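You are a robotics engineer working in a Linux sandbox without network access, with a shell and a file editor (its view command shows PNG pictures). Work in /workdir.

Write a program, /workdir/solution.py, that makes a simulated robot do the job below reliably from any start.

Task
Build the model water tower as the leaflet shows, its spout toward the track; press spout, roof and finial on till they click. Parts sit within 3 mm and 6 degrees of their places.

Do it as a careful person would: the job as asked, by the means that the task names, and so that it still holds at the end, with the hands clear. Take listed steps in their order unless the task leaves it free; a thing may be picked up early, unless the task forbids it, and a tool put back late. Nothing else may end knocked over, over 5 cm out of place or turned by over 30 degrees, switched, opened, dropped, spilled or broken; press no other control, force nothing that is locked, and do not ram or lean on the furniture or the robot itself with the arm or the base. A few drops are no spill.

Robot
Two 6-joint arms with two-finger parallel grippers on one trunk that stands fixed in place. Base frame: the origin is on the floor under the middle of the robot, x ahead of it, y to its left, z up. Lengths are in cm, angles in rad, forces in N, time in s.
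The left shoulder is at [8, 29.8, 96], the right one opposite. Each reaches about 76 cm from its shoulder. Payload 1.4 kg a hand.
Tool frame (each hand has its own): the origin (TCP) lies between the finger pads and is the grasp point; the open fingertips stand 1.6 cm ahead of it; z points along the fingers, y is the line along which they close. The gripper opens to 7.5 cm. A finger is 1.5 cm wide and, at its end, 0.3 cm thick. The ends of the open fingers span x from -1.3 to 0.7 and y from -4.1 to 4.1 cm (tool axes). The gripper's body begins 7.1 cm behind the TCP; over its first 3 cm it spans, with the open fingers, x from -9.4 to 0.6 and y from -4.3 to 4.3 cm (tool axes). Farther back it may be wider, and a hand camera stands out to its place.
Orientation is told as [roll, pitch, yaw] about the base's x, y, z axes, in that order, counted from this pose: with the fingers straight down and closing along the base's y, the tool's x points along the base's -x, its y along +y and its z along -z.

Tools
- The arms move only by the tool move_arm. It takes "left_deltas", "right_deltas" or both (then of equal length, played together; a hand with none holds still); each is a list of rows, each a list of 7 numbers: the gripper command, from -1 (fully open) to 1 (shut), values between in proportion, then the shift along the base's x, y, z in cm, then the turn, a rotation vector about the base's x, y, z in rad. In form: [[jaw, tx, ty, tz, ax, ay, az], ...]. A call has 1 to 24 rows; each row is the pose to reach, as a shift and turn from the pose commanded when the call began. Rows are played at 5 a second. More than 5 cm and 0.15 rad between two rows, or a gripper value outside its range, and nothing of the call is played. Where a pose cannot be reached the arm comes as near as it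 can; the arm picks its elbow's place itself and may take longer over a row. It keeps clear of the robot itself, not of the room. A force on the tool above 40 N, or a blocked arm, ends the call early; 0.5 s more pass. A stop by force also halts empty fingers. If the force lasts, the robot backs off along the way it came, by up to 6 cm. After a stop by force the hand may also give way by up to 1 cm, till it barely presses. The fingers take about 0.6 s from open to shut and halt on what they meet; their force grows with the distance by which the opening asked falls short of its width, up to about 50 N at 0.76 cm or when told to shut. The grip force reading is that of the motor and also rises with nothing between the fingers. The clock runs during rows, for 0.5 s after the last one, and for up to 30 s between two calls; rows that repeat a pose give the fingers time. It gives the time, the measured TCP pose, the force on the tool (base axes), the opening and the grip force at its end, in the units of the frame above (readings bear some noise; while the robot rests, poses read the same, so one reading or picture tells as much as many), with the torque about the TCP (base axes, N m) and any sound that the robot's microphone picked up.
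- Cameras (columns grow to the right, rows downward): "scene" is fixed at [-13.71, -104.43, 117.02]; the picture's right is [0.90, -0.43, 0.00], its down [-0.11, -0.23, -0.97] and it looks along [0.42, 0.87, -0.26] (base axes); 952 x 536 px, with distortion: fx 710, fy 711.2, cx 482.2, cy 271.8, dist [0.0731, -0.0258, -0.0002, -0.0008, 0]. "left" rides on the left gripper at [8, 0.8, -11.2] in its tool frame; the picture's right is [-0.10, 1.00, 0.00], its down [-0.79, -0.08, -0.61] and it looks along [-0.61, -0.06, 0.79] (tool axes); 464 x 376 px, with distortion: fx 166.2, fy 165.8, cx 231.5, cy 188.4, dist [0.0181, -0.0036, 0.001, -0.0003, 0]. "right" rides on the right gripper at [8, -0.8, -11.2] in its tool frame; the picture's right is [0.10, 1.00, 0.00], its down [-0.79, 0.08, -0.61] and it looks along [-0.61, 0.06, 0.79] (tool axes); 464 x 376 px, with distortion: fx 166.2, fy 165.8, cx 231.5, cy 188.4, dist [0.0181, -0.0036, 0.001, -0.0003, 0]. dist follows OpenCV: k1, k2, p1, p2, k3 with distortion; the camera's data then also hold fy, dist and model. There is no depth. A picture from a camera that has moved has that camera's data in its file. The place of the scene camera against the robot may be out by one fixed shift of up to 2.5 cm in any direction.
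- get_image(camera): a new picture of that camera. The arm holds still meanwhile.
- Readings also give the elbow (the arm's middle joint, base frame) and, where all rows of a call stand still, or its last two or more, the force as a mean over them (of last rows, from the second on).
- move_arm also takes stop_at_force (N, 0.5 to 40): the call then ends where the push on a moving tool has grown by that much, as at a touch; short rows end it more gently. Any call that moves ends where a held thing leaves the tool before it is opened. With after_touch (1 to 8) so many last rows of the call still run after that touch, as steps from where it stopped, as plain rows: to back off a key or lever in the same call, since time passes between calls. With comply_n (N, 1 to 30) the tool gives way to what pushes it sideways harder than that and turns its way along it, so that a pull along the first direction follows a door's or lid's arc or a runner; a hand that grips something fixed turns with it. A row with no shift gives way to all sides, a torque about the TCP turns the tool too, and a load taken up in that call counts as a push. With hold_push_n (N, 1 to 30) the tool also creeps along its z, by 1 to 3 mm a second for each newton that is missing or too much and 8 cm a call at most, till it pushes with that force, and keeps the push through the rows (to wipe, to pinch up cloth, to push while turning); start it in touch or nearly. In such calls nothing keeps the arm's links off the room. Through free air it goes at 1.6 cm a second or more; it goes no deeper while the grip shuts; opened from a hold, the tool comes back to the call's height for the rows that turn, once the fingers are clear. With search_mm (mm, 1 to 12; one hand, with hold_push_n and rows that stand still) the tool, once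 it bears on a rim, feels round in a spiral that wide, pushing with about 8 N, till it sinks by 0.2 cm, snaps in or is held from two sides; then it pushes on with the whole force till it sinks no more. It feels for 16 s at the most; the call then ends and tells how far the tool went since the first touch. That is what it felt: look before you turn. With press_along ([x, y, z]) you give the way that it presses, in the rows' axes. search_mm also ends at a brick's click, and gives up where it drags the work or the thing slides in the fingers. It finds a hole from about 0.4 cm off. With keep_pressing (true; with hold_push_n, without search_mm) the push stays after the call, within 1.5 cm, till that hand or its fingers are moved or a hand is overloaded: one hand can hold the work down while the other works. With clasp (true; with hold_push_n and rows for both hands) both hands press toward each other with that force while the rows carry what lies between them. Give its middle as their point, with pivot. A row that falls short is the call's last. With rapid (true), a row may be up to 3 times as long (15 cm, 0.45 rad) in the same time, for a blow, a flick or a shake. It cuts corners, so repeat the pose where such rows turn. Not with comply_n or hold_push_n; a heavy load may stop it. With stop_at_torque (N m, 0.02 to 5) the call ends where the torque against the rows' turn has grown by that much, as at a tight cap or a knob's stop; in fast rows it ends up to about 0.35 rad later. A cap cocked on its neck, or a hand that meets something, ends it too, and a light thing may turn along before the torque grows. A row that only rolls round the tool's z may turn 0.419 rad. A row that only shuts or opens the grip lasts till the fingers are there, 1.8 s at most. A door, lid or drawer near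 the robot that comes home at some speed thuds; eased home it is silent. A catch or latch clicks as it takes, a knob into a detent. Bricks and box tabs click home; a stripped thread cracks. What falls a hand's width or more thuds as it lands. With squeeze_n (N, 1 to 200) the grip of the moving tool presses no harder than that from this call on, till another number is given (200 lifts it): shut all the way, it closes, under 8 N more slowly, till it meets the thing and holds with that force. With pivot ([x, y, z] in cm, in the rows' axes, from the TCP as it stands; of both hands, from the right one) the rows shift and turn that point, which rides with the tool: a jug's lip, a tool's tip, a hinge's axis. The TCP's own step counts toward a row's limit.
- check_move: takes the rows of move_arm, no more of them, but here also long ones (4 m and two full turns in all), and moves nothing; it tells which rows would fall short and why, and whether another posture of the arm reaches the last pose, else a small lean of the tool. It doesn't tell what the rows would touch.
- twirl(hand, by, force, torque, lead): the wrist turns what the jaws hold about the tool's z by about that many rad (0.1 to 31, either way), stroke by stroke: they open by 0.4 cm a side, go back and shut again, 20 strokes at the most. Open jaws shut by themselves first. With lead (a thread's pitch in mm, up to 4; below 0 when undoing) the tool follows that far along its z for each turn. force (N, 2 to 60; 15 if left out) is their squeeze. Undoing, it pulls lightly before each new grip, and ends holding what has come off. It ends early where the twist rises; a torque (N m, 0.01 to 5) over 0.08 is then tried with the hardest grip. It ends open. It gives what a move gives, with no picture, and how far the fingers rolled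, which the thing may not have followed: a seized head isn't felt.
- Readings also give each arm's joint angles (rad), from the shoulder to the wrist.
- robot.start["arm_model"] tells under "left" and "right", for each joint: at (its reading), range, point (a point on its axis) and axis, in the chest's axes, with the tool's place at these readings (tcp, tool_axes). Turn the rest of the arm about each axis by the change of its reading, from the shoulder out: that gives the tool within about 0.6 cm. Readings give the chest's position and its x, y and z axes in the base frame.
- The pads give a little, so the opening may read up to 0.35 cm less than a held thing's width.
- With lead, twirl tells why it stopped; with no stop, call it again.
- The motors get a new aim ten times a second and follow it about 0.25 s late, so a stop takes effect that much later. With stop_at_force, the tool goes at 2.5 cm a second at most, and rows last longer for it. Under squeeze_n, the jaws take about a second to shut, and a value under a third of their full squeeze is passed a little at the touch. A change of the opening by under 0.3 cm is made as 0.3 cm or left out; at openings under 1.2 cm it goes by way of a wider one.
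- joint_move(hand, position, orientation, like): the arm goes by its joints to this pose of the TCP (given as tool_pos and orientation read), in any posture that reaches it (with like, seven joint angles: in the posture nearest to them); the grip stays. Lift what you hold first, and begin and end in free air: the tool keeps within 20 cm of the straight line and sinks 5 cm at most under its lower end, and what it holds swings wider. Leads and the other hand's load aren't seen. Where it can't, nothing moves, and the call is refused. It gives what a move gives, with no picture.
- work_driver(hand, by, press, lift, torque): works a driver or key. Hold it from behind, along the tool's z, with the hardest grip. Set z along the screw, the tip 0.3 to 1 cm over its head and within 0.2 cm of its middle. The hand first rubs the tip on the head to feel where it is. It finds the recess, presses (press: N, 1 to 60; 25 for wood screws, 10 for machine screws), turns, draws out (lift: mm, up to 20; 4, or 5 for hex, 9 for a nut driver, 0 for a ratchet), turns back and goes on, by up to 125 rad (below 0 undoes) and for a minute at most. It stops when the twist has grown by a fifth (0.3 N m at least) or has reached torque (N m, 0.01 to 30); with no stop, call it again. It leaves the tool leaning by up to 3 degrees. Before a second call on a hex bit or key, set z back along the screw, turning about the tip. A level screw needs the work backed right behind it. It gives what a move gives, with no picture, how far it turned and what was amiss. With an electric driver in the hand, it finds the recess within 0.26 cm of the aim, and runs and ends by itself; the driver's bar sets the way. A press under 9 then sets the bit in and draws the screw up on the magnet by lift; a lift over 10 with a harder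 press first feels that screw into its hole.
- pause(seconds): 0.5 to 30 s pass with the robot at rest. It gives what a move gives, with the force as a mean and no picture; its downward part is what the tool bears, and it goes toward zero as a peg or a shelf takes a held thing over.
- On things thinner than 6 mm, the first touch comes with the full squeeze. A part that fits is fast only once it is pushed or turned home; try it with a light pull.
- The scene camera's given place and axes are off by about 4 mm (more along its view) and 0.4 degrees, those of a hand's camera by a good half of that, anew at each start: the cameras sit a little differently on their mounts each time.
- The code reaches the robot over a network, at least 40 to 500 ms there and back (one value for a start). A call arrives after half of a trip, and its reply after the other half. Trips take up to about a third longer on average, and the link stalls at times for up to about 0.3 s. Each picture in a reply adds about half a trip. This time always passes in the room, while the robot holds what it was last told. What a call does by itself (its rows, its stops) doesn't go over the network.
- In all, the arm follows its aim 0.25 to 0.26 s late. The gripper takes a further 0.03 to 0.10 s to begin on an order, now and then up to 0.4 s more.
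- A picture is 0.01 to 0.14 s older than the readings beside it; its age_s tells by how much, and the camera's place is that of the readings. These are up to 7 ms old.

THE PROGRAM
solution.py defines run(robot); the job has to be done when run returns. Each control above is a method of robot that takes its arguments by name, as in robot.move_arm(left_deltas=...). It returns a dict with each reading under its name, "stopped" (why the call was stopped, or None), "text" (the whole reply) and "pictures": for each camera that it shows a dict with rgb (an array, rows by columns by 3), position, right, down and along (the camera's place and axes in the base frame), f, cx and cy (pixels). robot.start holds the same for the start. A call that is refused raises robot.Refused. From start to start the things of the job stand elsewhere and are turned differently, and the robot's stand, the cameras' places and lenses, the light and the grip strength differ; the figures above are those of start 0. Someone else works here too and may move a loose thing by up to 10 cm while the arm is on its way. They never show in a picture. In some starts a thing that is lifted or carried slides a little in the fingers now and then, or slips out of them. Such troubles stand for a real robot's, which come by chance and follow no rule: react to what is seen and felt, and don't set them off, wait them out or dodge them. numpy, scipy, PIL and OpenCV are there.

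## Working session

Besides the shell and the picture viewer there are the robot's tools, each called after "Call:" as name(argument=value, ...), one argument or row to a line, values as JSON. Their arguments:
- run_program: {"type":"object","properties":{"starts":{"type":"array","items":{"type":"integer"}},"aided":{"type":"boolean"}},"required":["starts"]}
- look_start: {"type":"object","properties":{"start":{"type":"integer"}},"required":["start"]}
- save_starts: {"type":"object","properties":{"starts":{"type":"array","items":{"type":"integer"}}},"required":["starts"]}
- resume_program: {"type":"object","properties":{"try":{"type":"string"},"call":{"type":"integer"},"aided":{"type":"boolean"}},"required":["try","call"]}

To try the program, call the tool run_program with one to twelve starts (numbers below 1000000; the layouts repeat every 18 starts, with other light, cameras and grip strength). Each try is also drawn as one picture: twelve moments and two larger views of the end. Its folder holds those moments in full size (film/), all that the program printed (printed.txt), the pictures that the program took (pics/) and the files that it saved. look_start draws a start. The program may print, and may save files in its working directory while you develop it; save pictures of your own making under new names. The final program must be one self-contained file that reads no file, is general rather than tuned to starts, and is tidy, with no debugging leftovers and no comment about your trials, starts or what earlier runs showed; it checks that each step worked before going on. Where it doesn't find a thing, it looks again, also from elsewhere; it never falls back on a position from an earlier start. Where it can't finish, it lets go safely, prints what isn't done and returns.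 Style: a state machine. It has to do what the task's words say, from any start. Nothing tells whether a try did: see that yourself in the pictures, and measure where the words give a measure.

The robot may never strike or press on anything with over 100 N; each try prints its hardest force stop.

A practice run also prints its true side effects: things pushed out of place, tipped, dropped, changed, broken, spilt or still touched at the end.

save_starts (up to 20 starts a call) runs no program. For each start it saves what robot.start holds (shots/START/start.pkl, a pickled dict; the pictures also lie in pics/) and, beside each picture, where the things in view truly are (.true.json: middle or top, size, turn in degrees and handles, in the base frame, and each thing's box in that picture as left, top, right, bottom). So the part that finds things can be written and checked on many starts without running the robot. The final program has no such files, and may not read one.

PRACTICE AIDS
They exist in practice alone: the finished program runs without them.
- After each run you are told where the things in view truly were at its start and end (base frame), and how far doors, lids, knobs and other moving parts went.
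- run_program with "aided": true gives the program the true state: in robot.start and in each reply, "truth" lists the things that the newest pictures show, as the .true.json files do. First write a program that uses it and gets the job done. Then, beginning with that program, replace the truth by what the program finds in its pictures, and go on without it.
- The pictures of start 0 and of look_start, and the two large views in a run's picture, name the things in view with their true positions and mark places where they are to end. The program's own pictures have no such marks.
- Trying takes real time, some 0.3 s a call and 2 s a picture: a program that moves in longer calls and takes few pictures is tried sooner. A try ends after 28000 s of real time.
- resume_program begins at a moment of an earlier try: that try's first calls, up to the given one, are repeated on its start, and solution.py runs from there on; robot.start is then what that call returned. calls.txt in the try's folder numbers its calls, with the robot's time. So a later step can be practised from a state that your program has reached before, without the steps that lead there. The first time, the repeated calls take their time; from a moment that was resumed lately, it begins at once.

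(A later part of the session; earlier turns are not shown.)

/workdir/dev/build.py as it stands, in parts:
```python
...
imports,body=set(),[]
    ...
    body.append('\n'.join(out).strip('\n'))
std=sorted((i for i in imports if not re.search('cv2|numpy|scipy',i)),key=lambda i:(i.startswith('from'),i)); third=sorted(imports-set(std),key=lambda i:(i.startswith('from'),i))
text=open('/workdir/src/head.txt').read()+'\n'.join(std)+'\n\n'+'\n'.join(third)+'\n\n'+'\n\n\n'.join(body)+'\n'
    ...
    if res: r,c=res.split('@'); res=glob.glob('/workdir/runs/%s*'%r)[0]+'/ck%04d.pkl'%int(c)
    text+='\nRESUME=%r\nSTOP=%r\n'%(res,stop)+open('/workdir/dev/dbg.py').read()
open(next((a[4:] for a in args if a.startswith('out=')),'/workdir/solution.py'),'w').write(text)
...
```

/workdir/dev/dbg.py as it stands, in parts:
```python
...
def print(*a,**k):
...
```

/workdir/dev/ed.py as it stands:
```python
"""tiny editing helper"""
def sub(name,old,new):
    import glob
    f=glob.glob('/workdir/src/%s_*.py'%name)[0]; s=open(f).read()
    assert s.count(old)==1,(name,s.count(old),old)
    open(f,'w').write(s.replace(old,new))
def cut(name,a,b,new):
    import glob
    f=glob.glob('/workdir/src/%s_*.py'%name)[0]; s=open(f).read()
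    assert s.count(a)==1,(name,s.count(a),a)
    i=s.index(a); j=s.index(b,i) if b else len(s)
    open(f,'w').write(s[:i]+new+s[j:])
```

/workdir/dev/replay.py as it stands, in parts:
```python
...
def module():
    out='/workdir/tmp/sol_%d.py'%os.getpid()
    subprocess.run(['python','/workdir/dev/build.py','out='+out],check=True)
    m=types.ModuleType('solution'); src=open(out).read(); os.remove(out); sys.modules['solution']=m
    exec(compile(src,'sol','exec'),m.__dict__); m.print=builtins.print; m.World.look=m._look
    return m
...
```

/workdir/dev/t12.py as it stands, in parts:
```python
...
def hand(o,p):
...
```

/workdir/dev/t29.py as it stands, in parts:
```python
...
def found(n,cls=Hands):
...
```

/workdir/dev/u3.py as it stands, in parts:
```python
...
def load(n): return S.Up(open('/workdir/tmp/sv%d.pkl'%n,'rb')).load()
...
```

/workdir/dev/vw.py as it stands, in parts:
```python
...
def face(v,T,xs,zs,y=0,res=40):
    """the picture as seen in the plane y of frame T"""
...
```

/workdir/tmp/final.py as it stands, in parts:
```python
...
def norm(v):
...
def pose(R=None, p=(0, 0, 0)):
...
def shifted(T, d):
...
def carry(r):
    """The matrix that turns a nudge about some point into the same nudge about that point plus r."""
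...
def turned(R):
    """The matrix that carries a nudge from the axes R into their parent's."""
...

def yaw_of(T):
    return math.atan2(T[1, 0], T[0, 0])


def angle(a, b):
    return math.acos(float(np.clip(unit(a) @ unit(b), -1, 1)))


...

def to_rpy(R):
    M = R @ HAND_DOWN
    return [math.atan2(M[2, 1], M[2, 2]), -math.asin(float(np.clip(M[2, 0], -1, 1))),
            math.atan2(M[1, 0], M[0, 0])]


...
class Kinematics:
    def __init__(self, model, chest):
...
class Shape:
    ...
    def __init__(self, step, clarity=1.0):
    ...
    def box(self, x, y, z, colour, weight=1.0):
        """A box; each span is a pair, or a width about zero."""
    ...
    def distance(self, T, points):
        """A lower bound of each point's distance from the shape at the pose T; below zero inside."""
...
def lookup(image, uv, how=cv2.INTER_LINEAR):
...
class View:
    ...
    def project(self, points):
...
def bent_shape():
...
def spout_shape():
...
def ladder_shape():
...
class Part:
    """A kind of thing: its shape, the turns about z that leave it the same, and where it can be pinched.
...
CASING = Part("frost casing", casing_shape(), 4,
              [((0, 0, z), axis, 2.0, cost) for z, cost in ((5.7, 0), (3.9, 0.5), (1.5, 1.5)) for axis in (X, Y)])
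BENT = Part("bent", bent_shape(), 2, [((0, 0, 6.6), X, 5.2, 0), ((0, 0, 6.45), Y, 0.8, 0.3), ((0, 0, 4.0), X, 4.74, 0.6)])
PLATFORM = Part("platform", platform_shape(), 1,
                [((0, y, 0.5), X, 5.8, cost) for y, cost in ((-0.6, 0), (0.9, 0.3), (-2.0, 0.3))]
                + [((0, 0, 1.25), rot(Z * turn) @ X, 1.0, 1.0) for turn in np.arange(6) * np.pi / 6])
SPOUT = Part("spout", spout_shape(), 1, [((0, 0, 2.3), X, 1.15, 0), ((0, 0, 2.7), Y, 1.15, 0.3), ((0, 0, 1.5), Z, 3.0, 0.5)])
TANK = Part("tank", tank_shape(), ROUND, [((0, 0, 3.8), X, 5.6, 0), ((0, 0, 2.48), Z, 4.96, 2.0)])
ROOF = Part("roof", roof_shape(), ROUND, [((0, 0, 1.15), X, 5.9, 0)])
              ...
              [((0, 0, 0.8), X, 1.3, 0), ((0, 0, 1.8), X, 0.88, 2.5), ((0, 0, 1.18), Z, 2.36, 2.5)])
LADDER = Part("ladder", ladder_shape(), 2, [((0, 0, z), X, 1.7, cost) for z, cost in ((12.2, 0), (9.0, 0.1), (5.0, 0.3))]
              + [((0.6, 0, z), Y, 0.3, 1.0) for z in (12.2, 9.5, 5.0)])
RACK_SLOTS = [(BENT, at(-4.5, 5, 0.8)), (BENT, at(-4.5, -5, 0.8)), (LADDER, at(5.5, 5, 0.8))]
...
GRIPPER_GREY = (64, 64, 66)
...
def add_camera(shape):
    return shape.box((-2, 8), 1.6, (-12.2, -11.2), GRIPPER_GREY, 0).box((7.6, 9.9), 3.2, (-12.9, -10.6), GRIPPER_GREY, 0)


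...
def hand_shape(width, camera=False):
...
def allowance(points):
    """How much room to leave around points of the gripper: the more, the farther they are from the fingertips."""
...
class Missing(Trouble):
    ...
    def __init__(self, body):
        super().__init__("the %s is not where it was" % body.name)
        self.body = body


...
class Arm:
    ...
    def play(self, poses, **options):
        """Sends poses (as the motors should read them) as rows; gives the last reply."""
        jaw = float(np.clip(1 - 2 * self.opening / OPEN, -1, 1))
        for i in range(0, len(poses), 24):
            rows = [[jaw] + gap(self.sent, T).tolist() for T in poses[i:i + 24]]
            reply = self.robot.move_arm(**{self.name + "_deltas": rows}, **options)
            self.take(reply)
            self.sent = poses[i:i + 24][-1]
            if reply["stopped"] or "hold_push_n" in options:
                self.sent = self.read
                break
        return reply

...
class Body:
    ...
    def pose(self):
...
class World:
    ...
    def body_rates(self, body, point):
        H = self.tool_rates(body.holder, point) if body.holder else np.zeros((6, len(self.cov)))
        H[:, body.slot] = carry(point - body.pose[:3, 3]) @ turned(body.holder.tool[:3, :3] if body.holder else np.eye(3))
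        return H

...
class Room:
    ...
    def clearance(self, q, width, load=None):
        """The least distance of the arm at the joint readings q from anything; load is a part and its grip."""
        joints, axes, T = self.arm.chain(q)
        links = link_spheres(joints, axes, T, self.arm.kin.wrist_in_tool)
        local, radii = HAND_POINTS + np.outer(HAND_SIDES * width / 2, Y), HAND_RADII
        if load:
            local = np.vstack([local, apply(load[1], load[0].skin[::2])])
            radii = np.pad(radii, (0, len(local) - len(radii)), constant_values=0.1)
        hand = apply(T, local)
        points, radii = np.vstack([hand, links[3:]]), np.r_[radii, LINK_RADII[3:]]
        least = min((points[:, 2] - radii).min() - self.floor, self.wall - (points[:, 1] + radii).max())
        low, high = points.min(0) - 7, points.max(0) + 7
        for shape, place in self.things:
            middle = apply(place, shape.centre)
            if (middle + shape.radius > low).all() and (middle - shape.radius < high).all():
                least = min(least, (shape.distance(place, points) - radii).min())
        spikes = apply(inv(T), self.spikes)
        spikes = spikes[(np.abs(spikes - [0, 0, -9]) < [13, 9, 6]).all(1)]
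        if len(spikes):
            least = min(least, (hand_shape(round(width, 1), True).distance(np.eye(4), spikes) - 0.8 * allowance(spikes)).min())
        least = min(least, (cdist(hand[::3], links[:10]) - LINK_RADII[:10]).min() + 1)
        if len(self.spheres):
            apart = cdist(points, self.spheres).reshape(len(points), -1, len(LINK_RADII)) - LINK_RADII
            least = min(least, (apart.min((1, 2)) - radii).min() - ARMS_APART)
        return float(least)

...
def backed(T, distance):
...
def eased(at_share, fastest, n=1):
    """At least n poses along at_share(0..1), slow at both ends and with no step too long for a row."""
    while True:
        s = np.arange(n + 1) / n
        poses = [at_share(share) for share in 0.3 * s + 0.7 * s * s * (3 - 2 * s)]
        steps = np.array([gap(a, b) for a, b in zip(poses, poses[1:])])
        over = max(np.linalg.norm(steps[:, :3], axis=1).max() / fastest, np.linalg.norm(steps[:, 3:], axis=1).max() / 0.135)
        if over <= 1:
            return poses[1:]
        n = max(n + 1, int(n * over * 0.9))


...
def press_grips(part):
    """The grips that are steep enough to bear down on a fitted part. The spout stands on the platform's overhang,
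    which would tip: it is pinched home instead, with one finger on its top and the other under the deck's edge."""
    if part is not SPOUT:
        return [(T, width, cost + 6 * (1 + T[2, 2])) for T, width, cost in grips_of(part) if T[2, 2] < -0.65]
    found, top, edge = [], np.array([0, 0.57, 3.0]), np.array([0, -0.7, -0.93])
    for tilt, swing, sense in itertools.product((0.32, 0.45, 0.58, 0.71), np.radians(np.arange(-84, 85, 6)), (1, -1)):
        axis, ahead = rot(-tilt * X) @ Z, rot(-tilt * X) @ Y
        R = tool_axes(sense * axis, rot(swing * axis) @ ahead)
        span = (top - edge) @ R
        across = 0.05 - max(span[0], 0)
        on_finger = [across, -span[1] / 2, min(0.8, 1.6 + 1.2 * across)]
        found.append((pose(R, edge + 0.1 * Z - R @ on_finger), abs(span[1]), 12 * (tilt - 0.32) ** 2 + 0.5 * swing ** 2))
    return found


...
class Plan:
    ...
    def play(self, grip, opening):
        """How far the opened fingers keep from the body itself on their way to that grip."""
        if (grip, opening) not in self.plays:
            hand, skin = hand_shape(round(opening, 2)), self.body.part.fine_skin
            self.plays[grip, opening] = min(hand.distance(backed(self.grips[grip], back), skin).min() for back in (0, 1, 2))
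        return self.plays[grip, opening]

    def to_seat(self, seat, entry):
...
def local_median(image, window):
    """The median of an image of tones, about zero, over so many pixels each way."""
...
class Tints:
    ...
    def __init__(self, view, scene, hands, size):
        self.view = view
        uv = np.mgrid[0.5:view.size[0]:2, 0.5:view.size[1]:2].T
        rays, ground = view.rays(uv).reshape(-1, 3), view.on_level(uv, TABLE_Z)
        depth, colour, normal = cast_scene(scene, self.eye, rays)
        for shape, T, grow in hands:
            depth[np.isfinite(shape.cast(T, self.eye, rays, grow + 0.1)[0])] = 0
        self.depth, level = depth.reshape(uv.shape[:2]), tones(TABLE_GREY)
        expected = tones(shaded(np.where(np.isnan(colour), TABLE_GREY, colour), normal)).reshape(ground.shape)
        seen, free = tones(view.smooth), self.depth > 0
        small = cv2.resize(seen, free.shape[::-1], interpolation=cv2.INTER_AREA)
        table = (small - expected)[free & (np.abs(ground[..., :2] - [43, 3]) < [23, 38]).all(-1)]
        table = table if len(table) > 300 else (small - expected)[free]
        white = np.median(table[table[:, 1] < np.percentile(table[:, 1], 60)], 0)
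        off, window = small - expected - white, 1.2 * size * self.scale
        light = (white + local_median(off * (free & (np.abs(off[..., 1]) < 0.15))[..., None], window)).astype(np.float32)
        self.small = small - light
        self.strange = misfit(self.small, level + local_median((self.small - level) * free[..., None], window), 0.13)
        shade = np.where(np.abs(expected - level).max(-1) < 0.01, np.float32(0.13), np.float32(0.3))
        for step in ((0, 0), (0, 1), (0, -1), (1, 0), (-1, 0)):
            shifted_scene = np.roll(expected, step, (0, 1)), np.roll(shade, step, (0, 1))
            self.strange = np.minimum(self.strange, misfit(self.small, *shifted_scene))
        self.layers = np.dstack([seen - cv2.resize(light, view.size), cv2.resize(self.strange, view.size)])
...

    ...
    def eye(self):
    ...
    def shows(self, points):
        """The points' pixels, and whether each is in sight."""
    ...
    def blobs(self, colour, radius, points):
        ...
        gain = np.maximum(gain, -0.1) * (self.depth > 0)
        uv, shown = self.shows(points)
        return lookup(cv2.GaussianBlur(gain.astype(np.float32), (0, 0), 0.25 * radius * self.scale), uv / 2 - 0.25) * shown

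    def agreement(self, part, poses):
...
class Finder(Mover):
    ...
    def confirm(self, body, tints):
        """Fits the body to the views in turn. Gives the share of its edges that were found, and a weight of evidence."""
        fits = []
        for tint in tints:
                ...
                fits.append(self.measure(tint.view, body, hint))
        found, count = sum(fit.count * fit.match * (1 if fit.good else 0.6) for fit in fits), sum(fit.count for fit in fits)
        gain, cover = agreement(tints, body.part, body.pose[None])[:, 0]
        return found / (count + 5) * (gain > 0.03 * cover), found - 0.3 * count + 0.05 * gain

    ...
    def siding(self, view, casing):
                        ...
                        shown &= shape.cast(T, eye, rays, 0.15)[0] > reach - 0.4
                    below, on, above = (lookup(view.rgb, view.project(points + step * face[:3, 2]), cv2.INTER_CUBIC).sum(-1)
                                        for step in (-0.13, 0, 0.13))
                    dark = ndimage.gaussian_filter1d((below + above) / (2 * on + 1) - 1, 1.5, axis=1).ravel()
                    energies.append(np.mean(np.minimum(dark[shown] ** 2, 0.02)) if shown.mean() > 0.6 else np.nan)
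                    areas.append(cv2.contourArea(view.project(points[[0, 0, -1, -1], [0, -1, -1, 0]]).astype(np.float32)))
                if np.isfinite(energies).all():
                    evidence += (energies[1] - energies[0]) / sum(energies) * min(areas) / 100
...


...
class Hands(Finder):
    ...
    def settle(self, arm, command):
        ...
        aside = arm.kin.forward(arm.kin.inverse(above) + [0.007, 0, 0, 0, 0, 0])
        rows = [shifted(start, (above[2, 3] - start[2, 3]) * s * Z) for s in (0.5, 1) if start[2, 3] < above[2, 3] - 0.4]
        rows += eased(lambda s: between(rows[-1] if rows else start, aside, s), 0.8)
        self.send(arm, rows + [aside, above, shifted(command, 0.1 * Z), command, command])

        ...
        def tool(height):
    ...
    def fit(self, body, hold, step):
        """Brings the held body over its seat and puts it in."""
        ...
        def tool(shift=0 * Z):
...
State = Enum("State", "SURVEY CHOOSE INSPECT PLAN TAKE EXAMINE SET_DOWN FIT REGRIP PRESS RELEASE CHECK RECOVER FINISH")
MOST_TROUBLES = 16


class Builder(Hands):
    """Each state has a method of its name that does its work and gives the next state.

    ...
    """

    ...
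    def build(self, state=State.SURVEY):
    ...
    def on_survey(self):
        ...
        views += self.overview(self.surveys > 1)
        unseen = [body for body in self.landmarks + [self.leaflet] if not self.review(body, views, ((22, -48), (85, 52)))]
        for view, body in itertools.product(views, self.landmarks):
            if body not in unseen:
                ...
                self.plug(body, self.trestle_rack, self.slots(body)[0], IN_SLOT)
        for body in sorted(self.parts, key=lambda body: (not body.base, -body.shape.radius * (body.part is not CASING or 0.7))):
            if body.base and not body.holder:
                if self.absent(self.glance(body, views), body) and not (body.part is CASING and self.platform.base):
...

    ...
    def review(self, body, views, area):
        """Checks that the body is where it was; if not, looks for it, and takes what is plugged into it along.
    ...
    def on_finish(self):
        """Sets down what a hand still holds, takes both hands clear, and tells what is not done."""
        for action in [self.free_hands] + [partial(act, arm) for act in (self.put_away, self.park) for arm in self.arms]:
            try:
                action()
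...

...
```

```bash
cd /workdir/dev && cat > t1.py <<'E'
from ed import *
cut('a','def yaw_of(T):','def angle(a, b):','')
cut('a','def to_rpy(R):','# -----','')
sub('d','''BENT = Part("bent", bent_shape(), 2, [((0, 0, 6.6), X, 5.2, 0), ((0, 0, 6.45), Y, 0.8, 0.3), ((0, 0, 4.0), X, 4.74, 0.6)])''',
'''BENT = Part("bent", bent_shape(), 2,
            [((0, 0, 6.6), X, 5.2, 0), ((0, 0, 6.45), Y, 0.8, 0.3), ((0, 0, 4.0), X, 4.74, 0.6)])''')
sub('d','''SPOUT = Part("spout", spout_shape(), 1, [((0, 0, 2.3)''','''SPOUT = Part("spout", spout_shape(), 1,
             [((0, 0, 2.3)''')
sub('d','''LADDER = Part("ladder", ladder_shape(), 2, [((0, 0, z), X''','''LADDER = Part("ladder", ladder_shape(), 2,
              [((0, 0, z), X''')
sub('d','''    return shape.box((-2, 8), 1.6, (-12.2, -11.2), GRIPPER_GREY, 0).box((7.6''','''    shape.box((-2, 8), 1.6, (-12.2, -11.2), GRIPPER_GREY, 0)
    return shape.box((7.6''')
sub('e','''        H[:, body.slot] = carry(point - body.pose[:3, 3]) @ turned(body.holder.tool[:3, :3] if body.holder else np.eye(3))
''','''        parent = body.holder.tool[:3, :3] if body.holder else np.eye(3)
        H[:, body.slot] = carry(point - body.pose[:3, 3]) @ turned(parent)
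''')
sub('e',''' or "hold_push_n" in options:''',':')
sub('e','''        super().__init__("the %s is not where it was" % body.name)
        self.body = body
''','''        super().__init__("the %s is not where it was" % body.name)
''')
sub('f','''            least = min(least, (hand_shape(round(width, 1), True).distance(np.eye(4), spikes) - 0.8 * allowance(spikes)).min())
''','''            distances = hand_shape(round(width, 1), True).distance(np.eye(4), spikes)
            least = min(least, (distances - 0.8 * allowance(spikes)).min())
''')
sub('f','''        over = max(np.linalg.norm(steps[:, :3], axis=1).max() / fastest, np.linalg.norm(steps[:, 3:], axis=1).max() / 0.135)
''','''        over = (np.linalg.norm(steps.reshape(-1, 2, 3), axis=2) / [fastest, 0.135]).max()
''')
sub('g','''        found.append((pose(R, edge + 0.1 * Z - R @ on_finger), abs(span[1]), 12 * (tilt - 0.32) ** 2 + 0.5 * swing ** 2))
''','''        cost = 12 * (tilt - 0.32) ** 2 + 0.5 * swing ** 2
        found.append((pose(R, edge + 0.1 * Z - R @ on_finger), abs(span[1]), cost))
''')
sub('g','''            self.plays[grip, opening] = min(hand.distance(backed(self.grips[grip], back), skin).min() for back in (0, 1, 2))
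''','''            self.plays[grip, opening] = min(hand.distance(backed(self.grips[grip], back), skin).min()
                                            for back in (0, 1, 2))
''')
sub('h','''        light = (white + local_median(off * (free & (np.abs(off[..., 1]) < 0.15))[..., None], window)).astype(np.float32)
''','''        plain = free & (np.abs(off[..., 1]) < 0.15)
        light = (white + local_median(off * plain[..., None], window)).astype(np.float32)
''')
sub('h','''        uv, shown = self.shows(points)
        return lookup(cv2.GaussianBlur(gain.astype(np.float32), (0, 0), 0.25 * radius * self.scale), uv / 2 - 0.25) * shown
''','''        gain = cv2.GaussianBlur(gain.astype(np.float32), (0, 0), 0.25 * radius * self.scale)
        uv, shown = self.shows(points)
        return lookup(gain, uv / 2 - 0.25) * shown
''')
sub('h','''Fits the body to the views in turn. Gives the share of its edges that were found, and a weight of evidence.''','''Fits the body to the views in turn. Gives the share of its edges found, and a weight of evidence.''')
sub('h','''        found, count = sum(fit.count * fit.match * (1 if fit.good else 0.6) for fit in fits), sum(fit.count for fit in fits)
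''','''        found = sum(fit.count * fit.match * (1 if fit.good else 0.6) for fit in fits)
        count = sum(fit.count for fit in fits)
''')
sub('h','''                    below, on, above = (lookup(view.rgb, view.project(points + step * face[:3, 2]), cv2.INTER_CUBIC).sum(-1)
                                        for step in (-0.13, 0, 0.13))
''','''                    pixels = [view.project(points + step * face[:3, 2]) for step in (-0.13, 0, 0.13)]
                    below, on, above = (lookup(view.rgb, uv, cv2.INTER_CUBIC).sum(-1) for uv in pixels)
''')
sub('h','''                    areas.append(cv2.contourArea(view.project(points[[0, 0, -1, -1], [0, -1, -1, 0]]).astype(np.float32)))
''','''                    areas.append(cv2.contourArea(pixels[1][[0, 0, -1, -1], [0, -1, -1, 0]].astype(np.float32)))
''')
sub('i','''        rows = [shifted(start, (above[2, 3] - start[2, 3]) * s * Z) for s in (0.5, 1) if start[2, 3] < above[2, 3] - 0.4]
''','''        rise = above[2, 3] - start[2, 3]
        rows = [shifted(start, rise * s * Z) for s in (0.5, 1) if rise > 0.4]
''')
sub('k','''        unseen = [body for body in self.landmarks + [self.leaflet] if not self.review(body, views, ((22, -48), (85, 52)))]
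''','''        unseen = [body for body in self.landmarks + [self.leaflet] if not self.review(body, views, TABLE_AREA)]
''')
sub('k','''MOST_TROUBLES = 16
''','''MOST_TROUBLES = 16
TABLE_AREA = (22, -48), (85, 52)
''')
sub('k','''        for body in sorted(self.parts, key=lambda body: (not body.base, -body.shape.radius * (body.part is not CASING or 0.7))):
''','''        for body in sorted(self.parts, key=search_order):
''')
sub('k','''class Builder(Hands):''','''def search_order(body):
    """What is plugged in comes first, then the loose parts by how much they show: each explains away its pixels."""
    return not body.base, -body.shape.radius * (0.7 if body.part is CASING else 1)


class Builder(Hands):''')
sub('k','''        for action in [self.free_hands] + [partial(act, arm) for act in (self.put_away, self.park) for arm in self.arms]:
''','''        actions = [partial(act, arm) for act in (self.put_away, self.park) for arm in self.arms]
        for action in [self.free_hands] + actions:
''')
E
python t1.py && python - <<'E'
s=open('/workdir/dev/build.py').read()
s=s.replace("std=sorted(","if 'from functools import partial' in imports: imports-={'from functools import partial','from functools import lru_cache'}; imports.add('from functools import lru_cache, partial')\nstd=sorted(",1)
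open('/workdir/dev/build.py','w').write(s)
s=open('/workdir/dev/dbg.py').read()
if 'def yaw_of' not in s:
    s='def yaw_of(T): return math.atan2(T[1, 0], T[0, 0])\n'+s
open('/workdir/dev/dbg.py','w').write(s)
E
cd .. && python dev/build.py final out=/workdir/tmp/final.py && python dev/lint.py tmp/final.py; grep -n "def project" -A14 src/c_view.py; cat dev/dbg.py; grep -n "to_rpy" dev/*.py | head
```

```text
unused def run 2770
unused arg hear arm 1380
unused arg hear sound 1380
42:    def project(self, points):
43-        c = (points - self.T[:3, 3]) @ self.T[:3, :3]
44-        depth = np.maximum(c[..., 2:], 0.05)
45-        return self.bend(np.clip(c[..., :2] / depth, -9, 9)) * self.focal + self.middle
46-
47-    def rays(self, uv):
48-        goal = (np.asarray(uv, float) - self.middle) / self.focal
49-        xy = goal.copy()
50-        for _ in range(4):
51-            xy += goal - self.bend(xy)
52-        return unit(np.concatenate([xy, np.ones(xy.shape[:-1] + (1,))], -1)) @ self.T[:3, :3].T
53-
54-    def on_level(self, uv, z):
55-        rays = self.rays(uv)
56-        return self.T[:3, 3] + rays * ((z - self.T[2, 3]) / np.minimum(rays[..., 2:], -1e-3))
def yaw_of(T): return math.atan2(T[1, 0], T[0, 0])
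# ---- development only: logging, overlays, checkpoints
import pickle, os, time, sys, traceback
np.set_printoptions(precision=3, suppress=True, linewidth=200)
TRUE={'water tower footing':'footing','trestle parts rack':'trestle rack','tank parts rack':'tank rack','frost casing':'frost casing','trestle bent':'bent','tank platform':'platform','water tank':'tank','tank roof':'roof','roof finial':'finial','water spout':'spout','tower ladder':'ladder','water tower leaflet':'leaflet'}
CAP=1300
class Rec:
    def __init__(s,r): s._r=r; s.start=r.start; s.n=0; s.truth={}; s.all={}
    def __getstate__(s): return dict(n=s.n,truth=s.truth,all=s.all)
    def __getattr__(s,name):
        if name.startswith('_'): raise AttributeError(name)
        f=getattr(s._r,name)
        def g(**kw):
            r=f(**kw); s.n+=1; s.last=r.get('text','')
            if s.n>CAP: raise KeyboardInterrupt
            for line in r.get('text','').split('\n'):
                if 'heard' in line.lower() or (r.get('stopped') and ':' not in line[:25]): print('   #%d TEXT'%s.n,line)
            now={}
            for t in r.get('truth') or []: now.setdefault(TRUE.get(t['name'],t['name']),[]).append((np.array(t['centre']),t['yaw'],t['tilt'],s.n))
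            s.all.update(now)
            if now:
                with open('truth.pkl','ab') as fh: pickle.dump((s.n,now),fh)
            for t in r.get('truth') or []:
                k=TRUE.get(t['name'],t['name']); old=s.truth.get(k); c=np.array(t['centre'])
                held=any(a.load and a.load.name==k for a in s.world.arms)
                if old is not None and k in TRUE.values() and k!='bent' and not held and not old[1] and norm(c-old[0])>.45: print('   #%d TRUE MOVE'%s.n,k,old[0],c,t['yaw'],t['tilt'])
                s.truth[k]=(c,held,t['yaw'],t['tilt'])
            return r
        return g
def overlay(view,fits,bodies,px=300):
    pts=np.vstack([apply(b.pose,b.shape.vertices) for b in bodies[-1:]]); uv=view.project(pts)
    m=(uv.max(0)+uv.min(0))/2; h=int(min(150,(uv.max(0)-uv.min(0)).max()*.6+22)); sc=px/(2*h)
    M=np.array([[-sc,0,px/2+sc*m[0]],[0,-sc,px/2+sc*m[1]]])
    im=cv2.warpAffine(view.rgb.astype(np.uint8),M,(px,px),flags=cv2.INTER_CUBIC); raw=im.copy()
    for b,f in fits.items():
        if not hasattr(f,'edges'): continue
        for uv,t in zip(view.project(apply(f.T,f.edges.local))@M[:,:2].T+M[:,2],f.trust): cv2.circle(im,tuple(int(v) for v in np.rint(uv*16)),14,(0,255,0) if t>0.5 else (255,255,0) if t>.2 else (255,0,255),-1,cv2.LINE_AA,4)
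    return im,raw
_look=World.look
def fits_text(v): return ' '.join('%s[%s%.2f/%.0f%s]'%(b.name[-6:] if b.part.pinches else b.name[:3],'' if f.good else '!',f.match,f.count,' s%.0f'%f.surprise if f.surprise>9 else '') for b,f in v.fits.items() if f.count)
def true_error(w,rec,b):
    def err(x):
        c=[t for t in rec.all.get(x.name,[])]
        if not c: return None
        t=min(c,key=lambda t:norm(t[0]-x.centre)); return x.centre-t[0],t
    e,f=err(b),err(w.footing)
    if e is None or f is None or e[1][3]<rec.n-2: return ''
    return '%s err %s y%.0f t%.0f'%(b.name[-6:],(e[0]-f[0]).round(2),e[1][1]-f[1][1],e[1][2])
def look(self,arms,focus=()):
    vs=_look(self,arms,focus); rec=arms[0].robot; n=rec.n-len(arms)
    for v in vs:
        n+=1; v.T=v.arm.camera
        print('   #%d look %s'%(n,v.arm.name[0]),fits_text(v))
        if focus:
            im,raw=overlay(v,v.fits,list(focus)); cv2.putText(im,'%d%s'%(n,v.arm.name[0]),(4,18),0,0.6,(255,255,0),2)
            os.makedirs('o',exist_ok=True); cv2.imwrite('o/%04d.jpg'%n,np.hstack([im,raw])[...,::-1],[1,90])
    more=[str(g) for g in self.gains if len(g)>7]+[true_error(self,rec,b) for b in list(focus)[-1:]]
    if any(more): print('        ',*more)
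    return vs
World.look=look
PARTS={p.name:p for p in list(globals().values()) if isinstance(p,Part)}
G=globals()
class Pk(pickle.Pickler):
    def persistent_id(s,o):
        if isinstance(o,Part): return ('p',o.name)
        if isinstance(o,Shape):
            for p in PARTS.values():
                if p.shape is o: return ('s',p.name)
        if isinstance(o,type) and G.get(o.__name__) is o and o.__module__==Part.__module__: return ('c',o.__name__)
        if isinstance(o,Plan): return ('n',None)
        if isinstance(o,np.ndarray) and o.ndim==3 and o.size>400000: return ('n',None)
class Up(pickle.Unpickler):
    def persistent_load(s,i): return None if i[0]=='n' else G[i[1]] if i[0]=='c' else PARTS[i[1]] if i[0]=='p' else PARTS[i[1]].shape
_load=Up.load
def _upgraded(s):
    r=_load(s); w=r[0] if isinstance(r,tuple) else r
    fresh=leaflet_steps(w)
    for st,f in zip(w.steps,fresh):
        for k,v in f.__dict__.items():
            if not hasattr(st,k): setattr(st,k,st.checked if k=='sat' else v)
    for b in w.bodies:
        for k in ('visited','failed'):
            if not hasattr(b,k): setattr(b,k,[])
    for k,v in dict(unsure=False,again=False).items():
        if not hasattr(w,k): setattr(w,k,v)
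    return r
Up.load=_upgraded
def _step_state(s): return dict(s.__dict__)
Step.__getstate__=_step_state
def entering(self,state):
    rec=self.arms[0].robot
    print('== %d %s %s  cpu %.0f'%(rec.n,state.name,self.body.name if self.body else '',time.process_time()))
    if state.name in ('PLAN','CHOOSE') and self.body and self.body.T is not None and self.body.name in rec.truth and not self.body.holder and self.body.name!='bent':
        t=rec.truth[self.body.name]; print('      truth',t[0],t[2:],'est',self.body.centre,'%.0f %.0f'%(np.degrees(yaw_of(self.body.T)),np.degrees(angle(self.body.T[:3,2],Z))))
    if state.name in ('SURVEY','CHOOSE','PLAN','EXAMINE','FIT','PRESS','RELEASE','CHECK','RECOVER'):
        tr=self.trouble; self.trouble=None if state.name!='RECOVER' or isinstance(tr,Missing) else tr
        with open('ck%04d.pkl'%rec.n,'wb') as f: Pk(f).dump((self,state.name if state.name!='RECOVER' else 'SURVEY'))
        self.trouble=tr
    sys.stdout.flush()
Builder.entering=entering
def _hold_state(s): return {k:v for k,v in s.__dict__.items()}
def _spot_state(s): return dict(T=s.T,entry=s.entry)
Spot.__getstate__=_spot_state
_print=print
def print(*a,**k):
    with open('log.txt','a') as f: _print(*a,file=f,**k)
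    if a and isinstance(a[0],str) and not a[0].startswith((' ','==')): _print('#%d'%REC[0].n,*a,**k)
REC=[]
def run(robot):
    if RESUME:
        w,state=Up(open(RESUME,'rb')).load(); rec=w.arms[0].robot; rec._r=robot; rec.start=robot.start; state=State[state]
    else:
        rec=Rec(robot); w=Builder(rec); state=State.SURVEY
    rec.world=w; REC.append(rec); globals()['CAP']=rec.n+CAP
    if STOP:
        old=Builder.entering
        def ent(self,state):
            old(self,state)
            if state.name=='CHOOSE' and sum(s.done for s in self.steps)>=STOP: raise KeyboardInterrupt
        Builder.entering=ent
    try: w.build(state)
    except KeyboardInterrupt: print('stopped for the test')
dev/t1.py:3:cut('a','def to_rpy(R):','# -----','')
```

```bash
cd /workdir && python dev/build.py && python -c "import solution"
```

```text
(no output)
```

Call:
run_program(
  starts=[108,109,116,118,121],
  aided=true,
)

```text
start 108: the program ran to its end; ended at 829 s after 612 calls; force stops 0; side effects: none; picture: runs/035_start108/film.png
truly, at the start (base frame, cm): water tower footing middle [56.7, 13.3, 73.0], turned -81.0 degrees; frost casing middle [36.3, -27.0, 73.0], turned -117.0 degrees; trestle bent middle [42.5, -8.5, 76.6], turned -90.0 degrees; trestle bent middle [52.5, -8.5, 76.6], turned -90.0 degrees; tank platform middle [42.0, 38.1, 74.2], turned -98.0 degrees; water tank middle [51.0, 43.3, 75.1], turned -146.0 degrees; tower ladder middle [52.5, -18.5, 79.2], turned -90.0 degrees; water spout middle [53.1, 29.2, 73.2], turned -66.0 degrees; tank roof middle [37.9, 26.2, 74.3], turned 69.0 degrees; roof finial middle [51.3, 37.0, 73.2], turned 170.0 degrees; tank parts rack middle [47.5, 36.6, 72.8], turned -84.0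 degrees; trestle parts rack middle [47.5, -13.0, 72.8], turned -90.0 degrees
truly, at the end (base frame, cm): water tower footing middle [56.7, 13.3, 73.0], turned -81.0 degrees; frost casing middle [58.5, 13.6, 76.7], turned -172.0 degrees; trestle bent middle [60.5, 13.9, 77.0], turned -81.0 degrees; trestle bent middle [56.4, 13.3, 77.0], turned -81.0 degrees; tank platform middle [57.7, 13.5, 81.0], turned -81.0 degrees; water tank middle [58.4, 13.7, 83.5], turned -180.0 degrees; tower ladder middle [62.1, 14.1, 79.6], turned -82.0 degrees; water spout middle [53.0, 13.0, 82.6], turned -87.0 degrees; tank roof middle [58.4, 13.7, 87.2], turned -24.0 degrees; roof finial middle [58.4, 13.7, 89.4], turned 141.0 degrees; tank parts rack middle [47.5, 36.6, 72.8], turned -84.0 degrees; trestle parts rack middle [47.5, -13.0, 72.8], turned -90.0 degrees
#25 inspect: the frost casing has moved
#612 the water tower is built

start 109: the program ran to its end; ended at 829 s after 584 calls; force stops 0; side effects: none; picture: runs/035_start109/film.png
truly, at the start (base frame, cm): water tower footing middle [48.0, 6.1, 73.0], turned 76.0 degrees; frost casing middle [41.8, -21.4, 76.1], turned -133.0 degrees; trestle bent middle [42.1, -13.9, 76.6], turned -88.0 degrees; trestle bent middle [52.1, -13.6, 76.6], turned -88.0 degrees; tank platform middle [40.9, 41.6, 73.6], turned -91.0 degrees; water tank middle [61.7, 34.2, 75.1], turned 103.0 degrees; tower ladder middle [52.3, -23.6, 79.2], turned -88.0 degrees; water spout middle [60.3, 41.3, 72.8], turned 142.0 degrees; roof finial middle [44.1, 18.6, 72.6], turned -138.0 degrees; trestle parts rack middle [47.2, -18.3, 72.8], turned -88.0 degrees; tank parts rack middle [52.5, 31.0, 72.8], turned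 -90.0 degrees
truly, at the end (base frame, cm): water tower footing middle [48.0, 6.1, 73.0], turned 76.0 degrees; frost casing middle [46.2, 6.6, 76.7], turned -15.0 degrees; trestle bent middle [44.2, 7.1, 77.0], turned -104.0 degrees; trestle bent middle [48.3, 6.0, 77.0], turned -104.0 degrees; tank platform middle [47.0, 6.4, 81.0], turned 76.0 degrees; water tank middle [46.3, 6.6, 83.5], turned 102.0 degrees; tower ladder middle [42.6, 7.5, 79.6], turned -103.0 degrees; water spout middle [51.5, 5.4, 82.6], turned 81.0 degrees; tank roof middle [46.3, 6.6, 87.2], turned 111.0 degrees; roof finial middle [46.3, 6.6, 89.4], turned 27.0 degrees; trestle parts rack middle [47.2, -18.3, 72.8], turned -88.0 degrees; tank parts rack middle [52.5, 31.0, 72.8], turned -90.0 degrees
#349 inspect: the tank is not where it was
#584 the water tower is built

start 116: the program ran to its end; ended at 1010 s after 691 calls; force stops 0; side effects: none; picture: runs/035_start116/film.png
truly, at the start (base frame, cm): water tower footing middle [45.0, 1.9, 73.0], turned -68.0 degrees; frost casing middle [54.4, -29.7, 73.0], turned 139.0 degrees; trestle bent middle [32.5, -18.5, 76.6], turned -90.0 degrees; trestle bent middle [42.5, -18.5, 76.6], turned -90.0 degrees; tank platform middle [37.3, 27.1, 74.1], turned -116.0 degrees; water tank middle [46.5, 36.9, 74.9], turned 19.0 degrees; tower ladder middle [42.5, -28.5, 79.2], turned -90.0 degrees; water spout middle [25.3, 34.8, 72.6], turned -96.0 degrees; tank roof middle [29.2, 15.1, 74.1], turned -68.0 degrees; roof finial middle [47.9, 16.8, 73.2], turned 105.0 degrees; tank parts rack middle [41.0, 25.4, 72.8], turned -88.0 degrees; trestle parts rack middle [37.5, -23.0, 72.8], turned -90.0 degrees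; water tower leaflet middle [71.3, 6.7, 85.3], turned -86.0 degrees
truly, at the end (base frame, cm): water tower footing middle [45.0, 1.9, 73.0], turned -68.0 degrees; frost casing middle [46.7, 2.6, 76.7], turned -159.0 degrees; trestle bent middle [48.7, 3.3, 77.0], turned -68.0 degrees; trestle bent middle [44.7, 1.8, 77.0], turned -68.0 degrees; tank platform middle [46.0, 2.3, 81.0], turned -68.0 degrees; water tank middle [46.7, 2.6, 83.5], turned -34.0 degrees; tower ladder middle [50.2, 3.9, 79.6], turned -69.0 degrees; water spout middle [41.6, 0.6, 82.6], turned -69.0 degrees; tank roof middle [46.7, 2.6, 87.2], turned -45.0 degrees; roof finial middle [46.7, 2.6, 89.4], turned 93.0 degrees; tank parts rack middle [41.0, 25.4, 72.8], turned -88.0 degrees; trestle parts rack middle [37.4, -23.0, 72.8], turned -90.0 degrees
#457 inspect: the roof is not where it was
#691 the water tower is built

start 118: the program ran to its end; ended at 1037 s after 800 calls; force stops 0; side effects: none; picture: runs/035_start118/film.png
truly, at the start (base frame, cm): water tower footing middle [51.0, -0.2, 73.0], turned -34.0 degrees; frost casing middle [36.9, -25.5, 76.1], turned 174.0 degrees; trestle bent middle [40.6, -18.3, 76.6], turned -91.0 degrees; trestle bent middle [50.6, -18.4, 76.6], turned -91.0 degrees; tank platform middle [36.4, 30.9, 73.8], turned -130.0 degrees; water tank middle [57.0, 30.1, 75.1], turned -107.0 degrees; tower ladder middle [50.5, -28.4, 79.2], turned -91.0 degrees; water spout middle [55.8, 23.7, 73.2], turned -121.0 degrees; tank roof middle [44.0, 15.8, 74.2], turned -99.0 degrees; roof finial middle [35.4, 15.4, 72.6], turned -149.0 degrees; tank parts rack middle [48.7, 26.3, 72.8], turned -88.0 degrees; trestle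 parts rack middle [45.6, -22.8, 72.8], turned -91.0 degrees
truly, at the end (base frame, cm): water tower footing middle [51.0, -0.2, 73.0], turned -34.0 degrees; frost casing middle [52.0, 1.3, 76.7], turned 146.0 degrees; trestle bent middle [53.2, 3.1, 77.0], turned -34.0 degrees; trestle bent middle [50.9, -0.4, 77.0], turned -34.0 degrees; tank platform middle [51.6, 0.7, 81.0], turned -34.0 degrees; water tank middle [52.0, 1.3, 83.5], turned -128.0 degrees; tower ladder middle [54.1, 4.4, 79.6], turned 146.0 degrees; water spout middle [49.0, -3.2, 82.6], turned -33.0 degrees; tank roof middle [52.0, 1.3, 87.2], turned -57.0 degrees; roof finial middle [52.0, 1.3, 89.4], turned -65.0 degrees; trestle parts rack middle [45.6, -22.8, 72.8], turned -91.0 degrees; tank parts rack middle [48.8, 26.3, 72.8], turned -88.0 degrees
#596 fit: the finial does not go in
#613 fit: the plan for the left hand is out of date
#800 the water tower is built

start 121: the program ran to its end; ended at 885 s after 657 calls; force stops 0; side effects: none; picture: runs/035_start121/film.png
truly, at the start (base frame, cm): water tower footing middle [39.2, 7.2, 73.0], turned -95.0 degrees; frost casing middle [34.8, -19.7, 76.1], turned -54.0 degrees; trestle bent middle [37.5, -13.5, 76.6], turned -90.0 degrees; trestle bent middle [47.5, -13.5, 76.6], turned -90.0 degrees; tank platform middle [34.1, 26.1, 73.4], turned -24.0 degrees; water tank middle [55.2, 38.8, 74.8], turned -124.0 degrees; tower ladder middle [47.5, -23.5, 79.2], turned -90.0 degrees; water spout middle [46.4, 39.1, 73.2], turned 162.0 degrees; tank roof middle [55.1, 25.7, 74.2], turned -166.0 degrees; roof finial middle [33.6, 40.5, 73.1], turned 91.0 degrees; tank parts rack middle [42.8, 30.4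, 72.8], turned -85.0 degrees; trestle parts rack middle [42.5, -18.0, 72.8], turned -90.0 degrees
truly, at the end (base frame, cm): water tower footing middle [39.2, 7.2, 73.0], turned -95.0 degrees; frost casing middle [41.0, 7.1, 76.7], turned 84.0 degrees; trestle bent middle [43.1, 6.8, 77.0], turned -95.0 degrees; trestle bent middle [38.9, 7.2, 77.0], turned -95.0 degrees; tank platform middle [40.3, 7.0, 81.0], turned -95.0 degrees; water tank middle [41.0, 7.0, 83.5], turned 173.0 degrees; tower ladder middle [44.7, 6.7, 79.6], turned -95.0 degrees; water spout middle [35.6, 7.4, 82.6], turned -94.0 degrees; tank roof middle [41.0, 7.0, 87.2], turned 123.0 degrees; roof finial middle [41.0, 7.0, 89.4], turned -45.0 degrees; tank parts rack middle [42.8, 30.4, 72.8], turned -85.0 degrees; trestle parts rack middle [42.5, -18.0, 72.8], turned -90.0 degrees
#182 inspect: the platform is not where it was
#215 inspect: the platform is not where it was
#657 the water tower is built
```

```bash
cd /workdir && cat > dev/sy.py <<'E'
"""spout yaw against the footing over time"""
import pickle,sys,glob,re,numpy as np
for d in sorted(sum([glob.glob('/workdir/runs/%s*'%a) for a in sys.argv[1:]],[])):
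    try: f=open(d+'/truth.pkl','rb')
    except: continue
    T=[]
    while 1:
        try: T.append(pickle.load(f))
        except EOFError: break
    log=open(d+'/log.txt').read()
    st=[(int(a),b,c) for a,b,c in re.findall(r'== (\d+) (\w+) (.*?)  cpu',log)]
    first=[n for n,s,b in st if s=='FIT' and b=='spout']
    if not first: continue
    fy=None; out=[]; last=None
    for n,now in T:
        if 'footing' in now: fy=now['footing'][0][1]
        if n>first[0] and 'spout' in now and fy is not None:
            s=now['spout'][0]; e=(s[1]-fy+180)%360-180
            if s[0][2]<83.9 and s[0][2]>82:
                state=[x for x in st if x[0]<n][-1]
                key=(round(e),round(s[2]),round(s[0][2],1))
                if key!=last: out.append('%d%s:%.1f/t%.0f/%.2f'%(n,state[1][:3].lower()+state[2][:2],e,s[2],s[0][2]))
                last=key
    print(d.split('/')[-1],' '.join(out[-9:]))
E
python dev/sy.py 029 034 035; grep -n "def spout_shape" -A22 src/d_parts.py; grep -n "def platform_shape" -A22 src/d_parts.py
```

```text
029_start11 405fitta:0.0/t0/82.60 460fitro:-1.0/t0/82.60 461fitro:0.0/t0/82.60 462fitro:-1.0/t0/82.60 473relro:0.0/t0/82.60 539regfi:-1.0/t1/82.60 541prefi:-1.0/t0/82.60 544prefi:-1.0/t1/82.60 549relfi:-1.0/t0/82.60
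029_start12 705fitro:-3.0/t1/82.70 707fitro:-3.0/t0/82.60 745relro:-3.0/t0/82.70 748relro:-2.0/t0/82.60 768regro:-3.0/t0/82.60 775relro:-3.0/t0/82.70 782relro:-3.0/t0/82.60 863relfi:-3.0/t0/82.70 869relfi:-3.0/t0/82.60
029_start14 697presp:1.0/t4/82.60 698presp:1.0/t0/82.60 825relro:1.0/t1/82.70 829relro:1.0/t0/82.60 871fitfi:1.0/t0/82.70 873fitfi:1.0/t0/82.60 941relfi:1.0/t1/82.70 944relfi:1.0/t2/82.70 945relfi:1.0/t0/82.60
029_start17 399presp:-1.0/t2/82.80 400presp:-1.0/t3/82.70 401presp:-1.0/t0/82.60 442fitta:-1.0/t1/82.60 443relta:-1.0/t0/82.60 540takfi:-1.0/t0/82.70 544takfi:-1.0/t0/82.60 659rella:-1.0/t0/82.70 660rella:-1.0/t0/82.60
029_start59 513relta:0.0/t0/82.60 592relro:0.0/t0/82.70 595relro:0.0/t1/82.70 596relro:0.0/t0/82.60 642fitfi:0.0/t0/82.70 643relfi:0.0/t0/82.60 666relfi:0.0/t1/82.70 669relfi:0.0/t0/82.70 670relfi:0.0/t0/82.60
029_start60 529presp:0.0/t6/82.50 530presp:-1.0/t6/82.50 531presp:0.0/t0/82.80 549presp:-1.0/t1/82.90 550presp:0.0/t1/82.80 551presp:-1.0/t0/82.60 742fitfi:0.0/t0/82.60 743fitfi:0.0/t0/82.70 744fitfi:0.0/t0/82.60
029_start9 409relsp:2.0/t3/82.70 424presp:2.0/t4/82.70 425presp:2.0/t4/82.60 426presp:2.0/t0/82.60 525relro:2.0/t1/82.70 529relro:2.0/t0/82.60 597relfi:2.0/t1/82.70 607relfi:2.0/t2/82.70 608relfi:2.0/t0/82.60
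034_start12 488fitro:0.0/t0/82.70 492relro:0.0/t0/82.60 498relro:0.0/t0/82.70 499relro:0.0/t0/82.60 524relro:0.0/t0/82.70 535relro:0.0/t0/82.60 606relfi:0.0/t1/82.70 609relfi:0.0/t0/82.70 612relfi:0.0/t0/82.60
034_start23 503fitfi:1.0/t0/82.60 517fitfi:1.0/t0/82.70 519fitfi:1.0/t0/82.60 523fitfi:1.0/t1/82.70 525fitfi:1.0/t0/82.60 564relfi:1.0/t1/82.70 567relfi:1.0/t0/82.70 573relfi:1.0/t1/82.70 574relfi:1.0/t0/82.60
034_start59 509relro:-1.0/t1/82.70 515relro:-1.0/t0/82.70 519relro:-1.0/t0/82.60 576fitfi:-1.0/t0/82.70 579fitfi:-1.0/t0/82.60 616relfi:-1.0/t1/82.60 619relfi:-1.0/t0/82.60 622relfi:-1.0/t1/82.70 623relfi:0.0/t0/82.60
035_start108 436fitro:-6.0/t0/82.70 437fitro:-6.0/t1/82.70 439fitro:-6.0/t0/82.60 453relro:-6.0/t0/82.70 457relro:-6.0/t0/82.60 518prefi:-6.0/t0/82.70 519relfi:-6.0/t1/82.70 522relfi:-6.0/t0/82.70 525relfi:-6.0/t0/82.60
035_start109 319relsp:5.0/t5/82.70 331presp:5.0/t5/82.60 333presp:5.0/t0/82.60 411fitta:5.0/t0/82.70 412relta:5.0/t0/82.60 415relta:5.0/t0/82.70 416relta:5.0/t0/82.60 574fitla:5.0/t0/82.70 576fitla:5.0/t0/82.60
035_start116 365relsp:0.0/t2/82.90 366relsp:-3.0/t5/82.70 380presp:-1.0/t5/82.70 381presp:-1.0/t4/82.60 382presp:-1.0/t0/82.60 527prero:-1.0/t0/82.70 528relro:-1.0/t1/82.70 531relro:-1.0/t0/82.70 532relro:-1.0/t0/82.60
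035_start118 578fitfi:1.0/t0/82.70 582fitfi:1.0/t1/82.70 584fitfi:1.0/t0/82.70 595fitfi:1.0/t1/82.70 596fitfi:1.0/t0/82.60 643fitfi:1.0/t1/82.70 645fitfi:1.0/t0/82.60 686relfi:1.0/t0/82.70 687relfi:1.0/t0/82.60
035_start121 364fitsp:0.0/t1/83.70 367fitsp:0.0/t1/83.50 370fitsp:0.0/t1/83.30 373fitsp:0.0/t1/83.20 376fitsp:0.0/t1/83.00 379fitsp:0.0/t1/82.80 389relsp:1.0/t0/82.80 404presp:1.0/t1/82.70 406presp:1.0/t0/82.60
66:def spout_shape():
67-    s = Shape(0.2).box(1.15, 1.15, (0, 3.0), BLACK)
68-    s.rod([0, -0.5, 1.31], [0, -3.09, 2.95], 0.21, STEEL)
69-    return s.rod([0, -3.09, 2.95], [0, -3.5, 2.5], 0.21, STEEL).done()
70-
71-
72-def tank_shape():
73-    return Shape(0.25).lathe([(2.8, 0), (2.8, 4.96)], RED).bore(0, 0, 4.96, 2.49, DARK_RED).done()
74-
75-
76-def roof_shape():
77-    s = Shape(0.25).lathe([(2.4, 0), (2.4, 0.7)], SLATE).lathe([(2.95, 0.7), (2.95, 1.48), (0.35, 3.04)], SLATE)
78-    return s.lathe([(0.3, 3.04), (0.3, 3.5)], SLATE).done()
79-
80-
81-def finial_shape():
82-    s = Shape(0.15).lathe([(0.65, 0), (0.65, 1.22)], WHITE)
83-    return s.lathe([(0.23, 1.22), (0.44, 1.8), (0.05, 2.36)], WHITE, rims=False).done()
84-
85-
86-def ladder_shape():
87-    s = Shape(0.3, 0.8).box(2.0, 0.8, (0, 1.0), WHITE)
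88-    for side in (-1, 1):
58:def platform_shape():
59-    s = Shape(0.25).box(5.8, (-4.6, 3.1), (0, 0.78), DECK).lathe([(0.5, 0.78), (0.5, 1.5)], DECK)
60-    s.box(0.44, (-4.12, -3.68), (0.78, 1.65), BLACK)
61-    for x, y in ((-2, -2.1), (-2, 2.1), (2, -2.1), (2, 2.1)):
62-        s.bore(x, y, 0.78, 0.25, SHADOW)
63-    return s.done()
64-
65-
66-def spout_shape():
67-    s = Shape(0.2).box(1.15, 1.15, (0, 3.0), BLACK)
68-    s.rod([0, -0.5, 1.31], [0, -3.09, 2.95], 0.21, STEEL)
69-    return s.rod([0, -3.09, 2.95], [0, -3.5, 2.5], 0.21, STEEL).done()
70-
71-
72-def tank_shape():
73-    return Shape(0.25).lathe([(2.8, 0), (2.8, 4.96)], RED).bore(0, 0, 4.96, 2.49, DARK_RED).done()
74-
75-
76-def roof_shape():
77-    s = Shape(0.25).lathe([(2.4, 0), (2.4, 0.7)], SLATE).lathe([(2.95, 0.7), (2.95, 1.48), (0.35, 3.04)], SLATE)
78-    return s.lathe([(0.3, 3.04), (0.3, 3.5)], SLATE).done()
79-
80-
```

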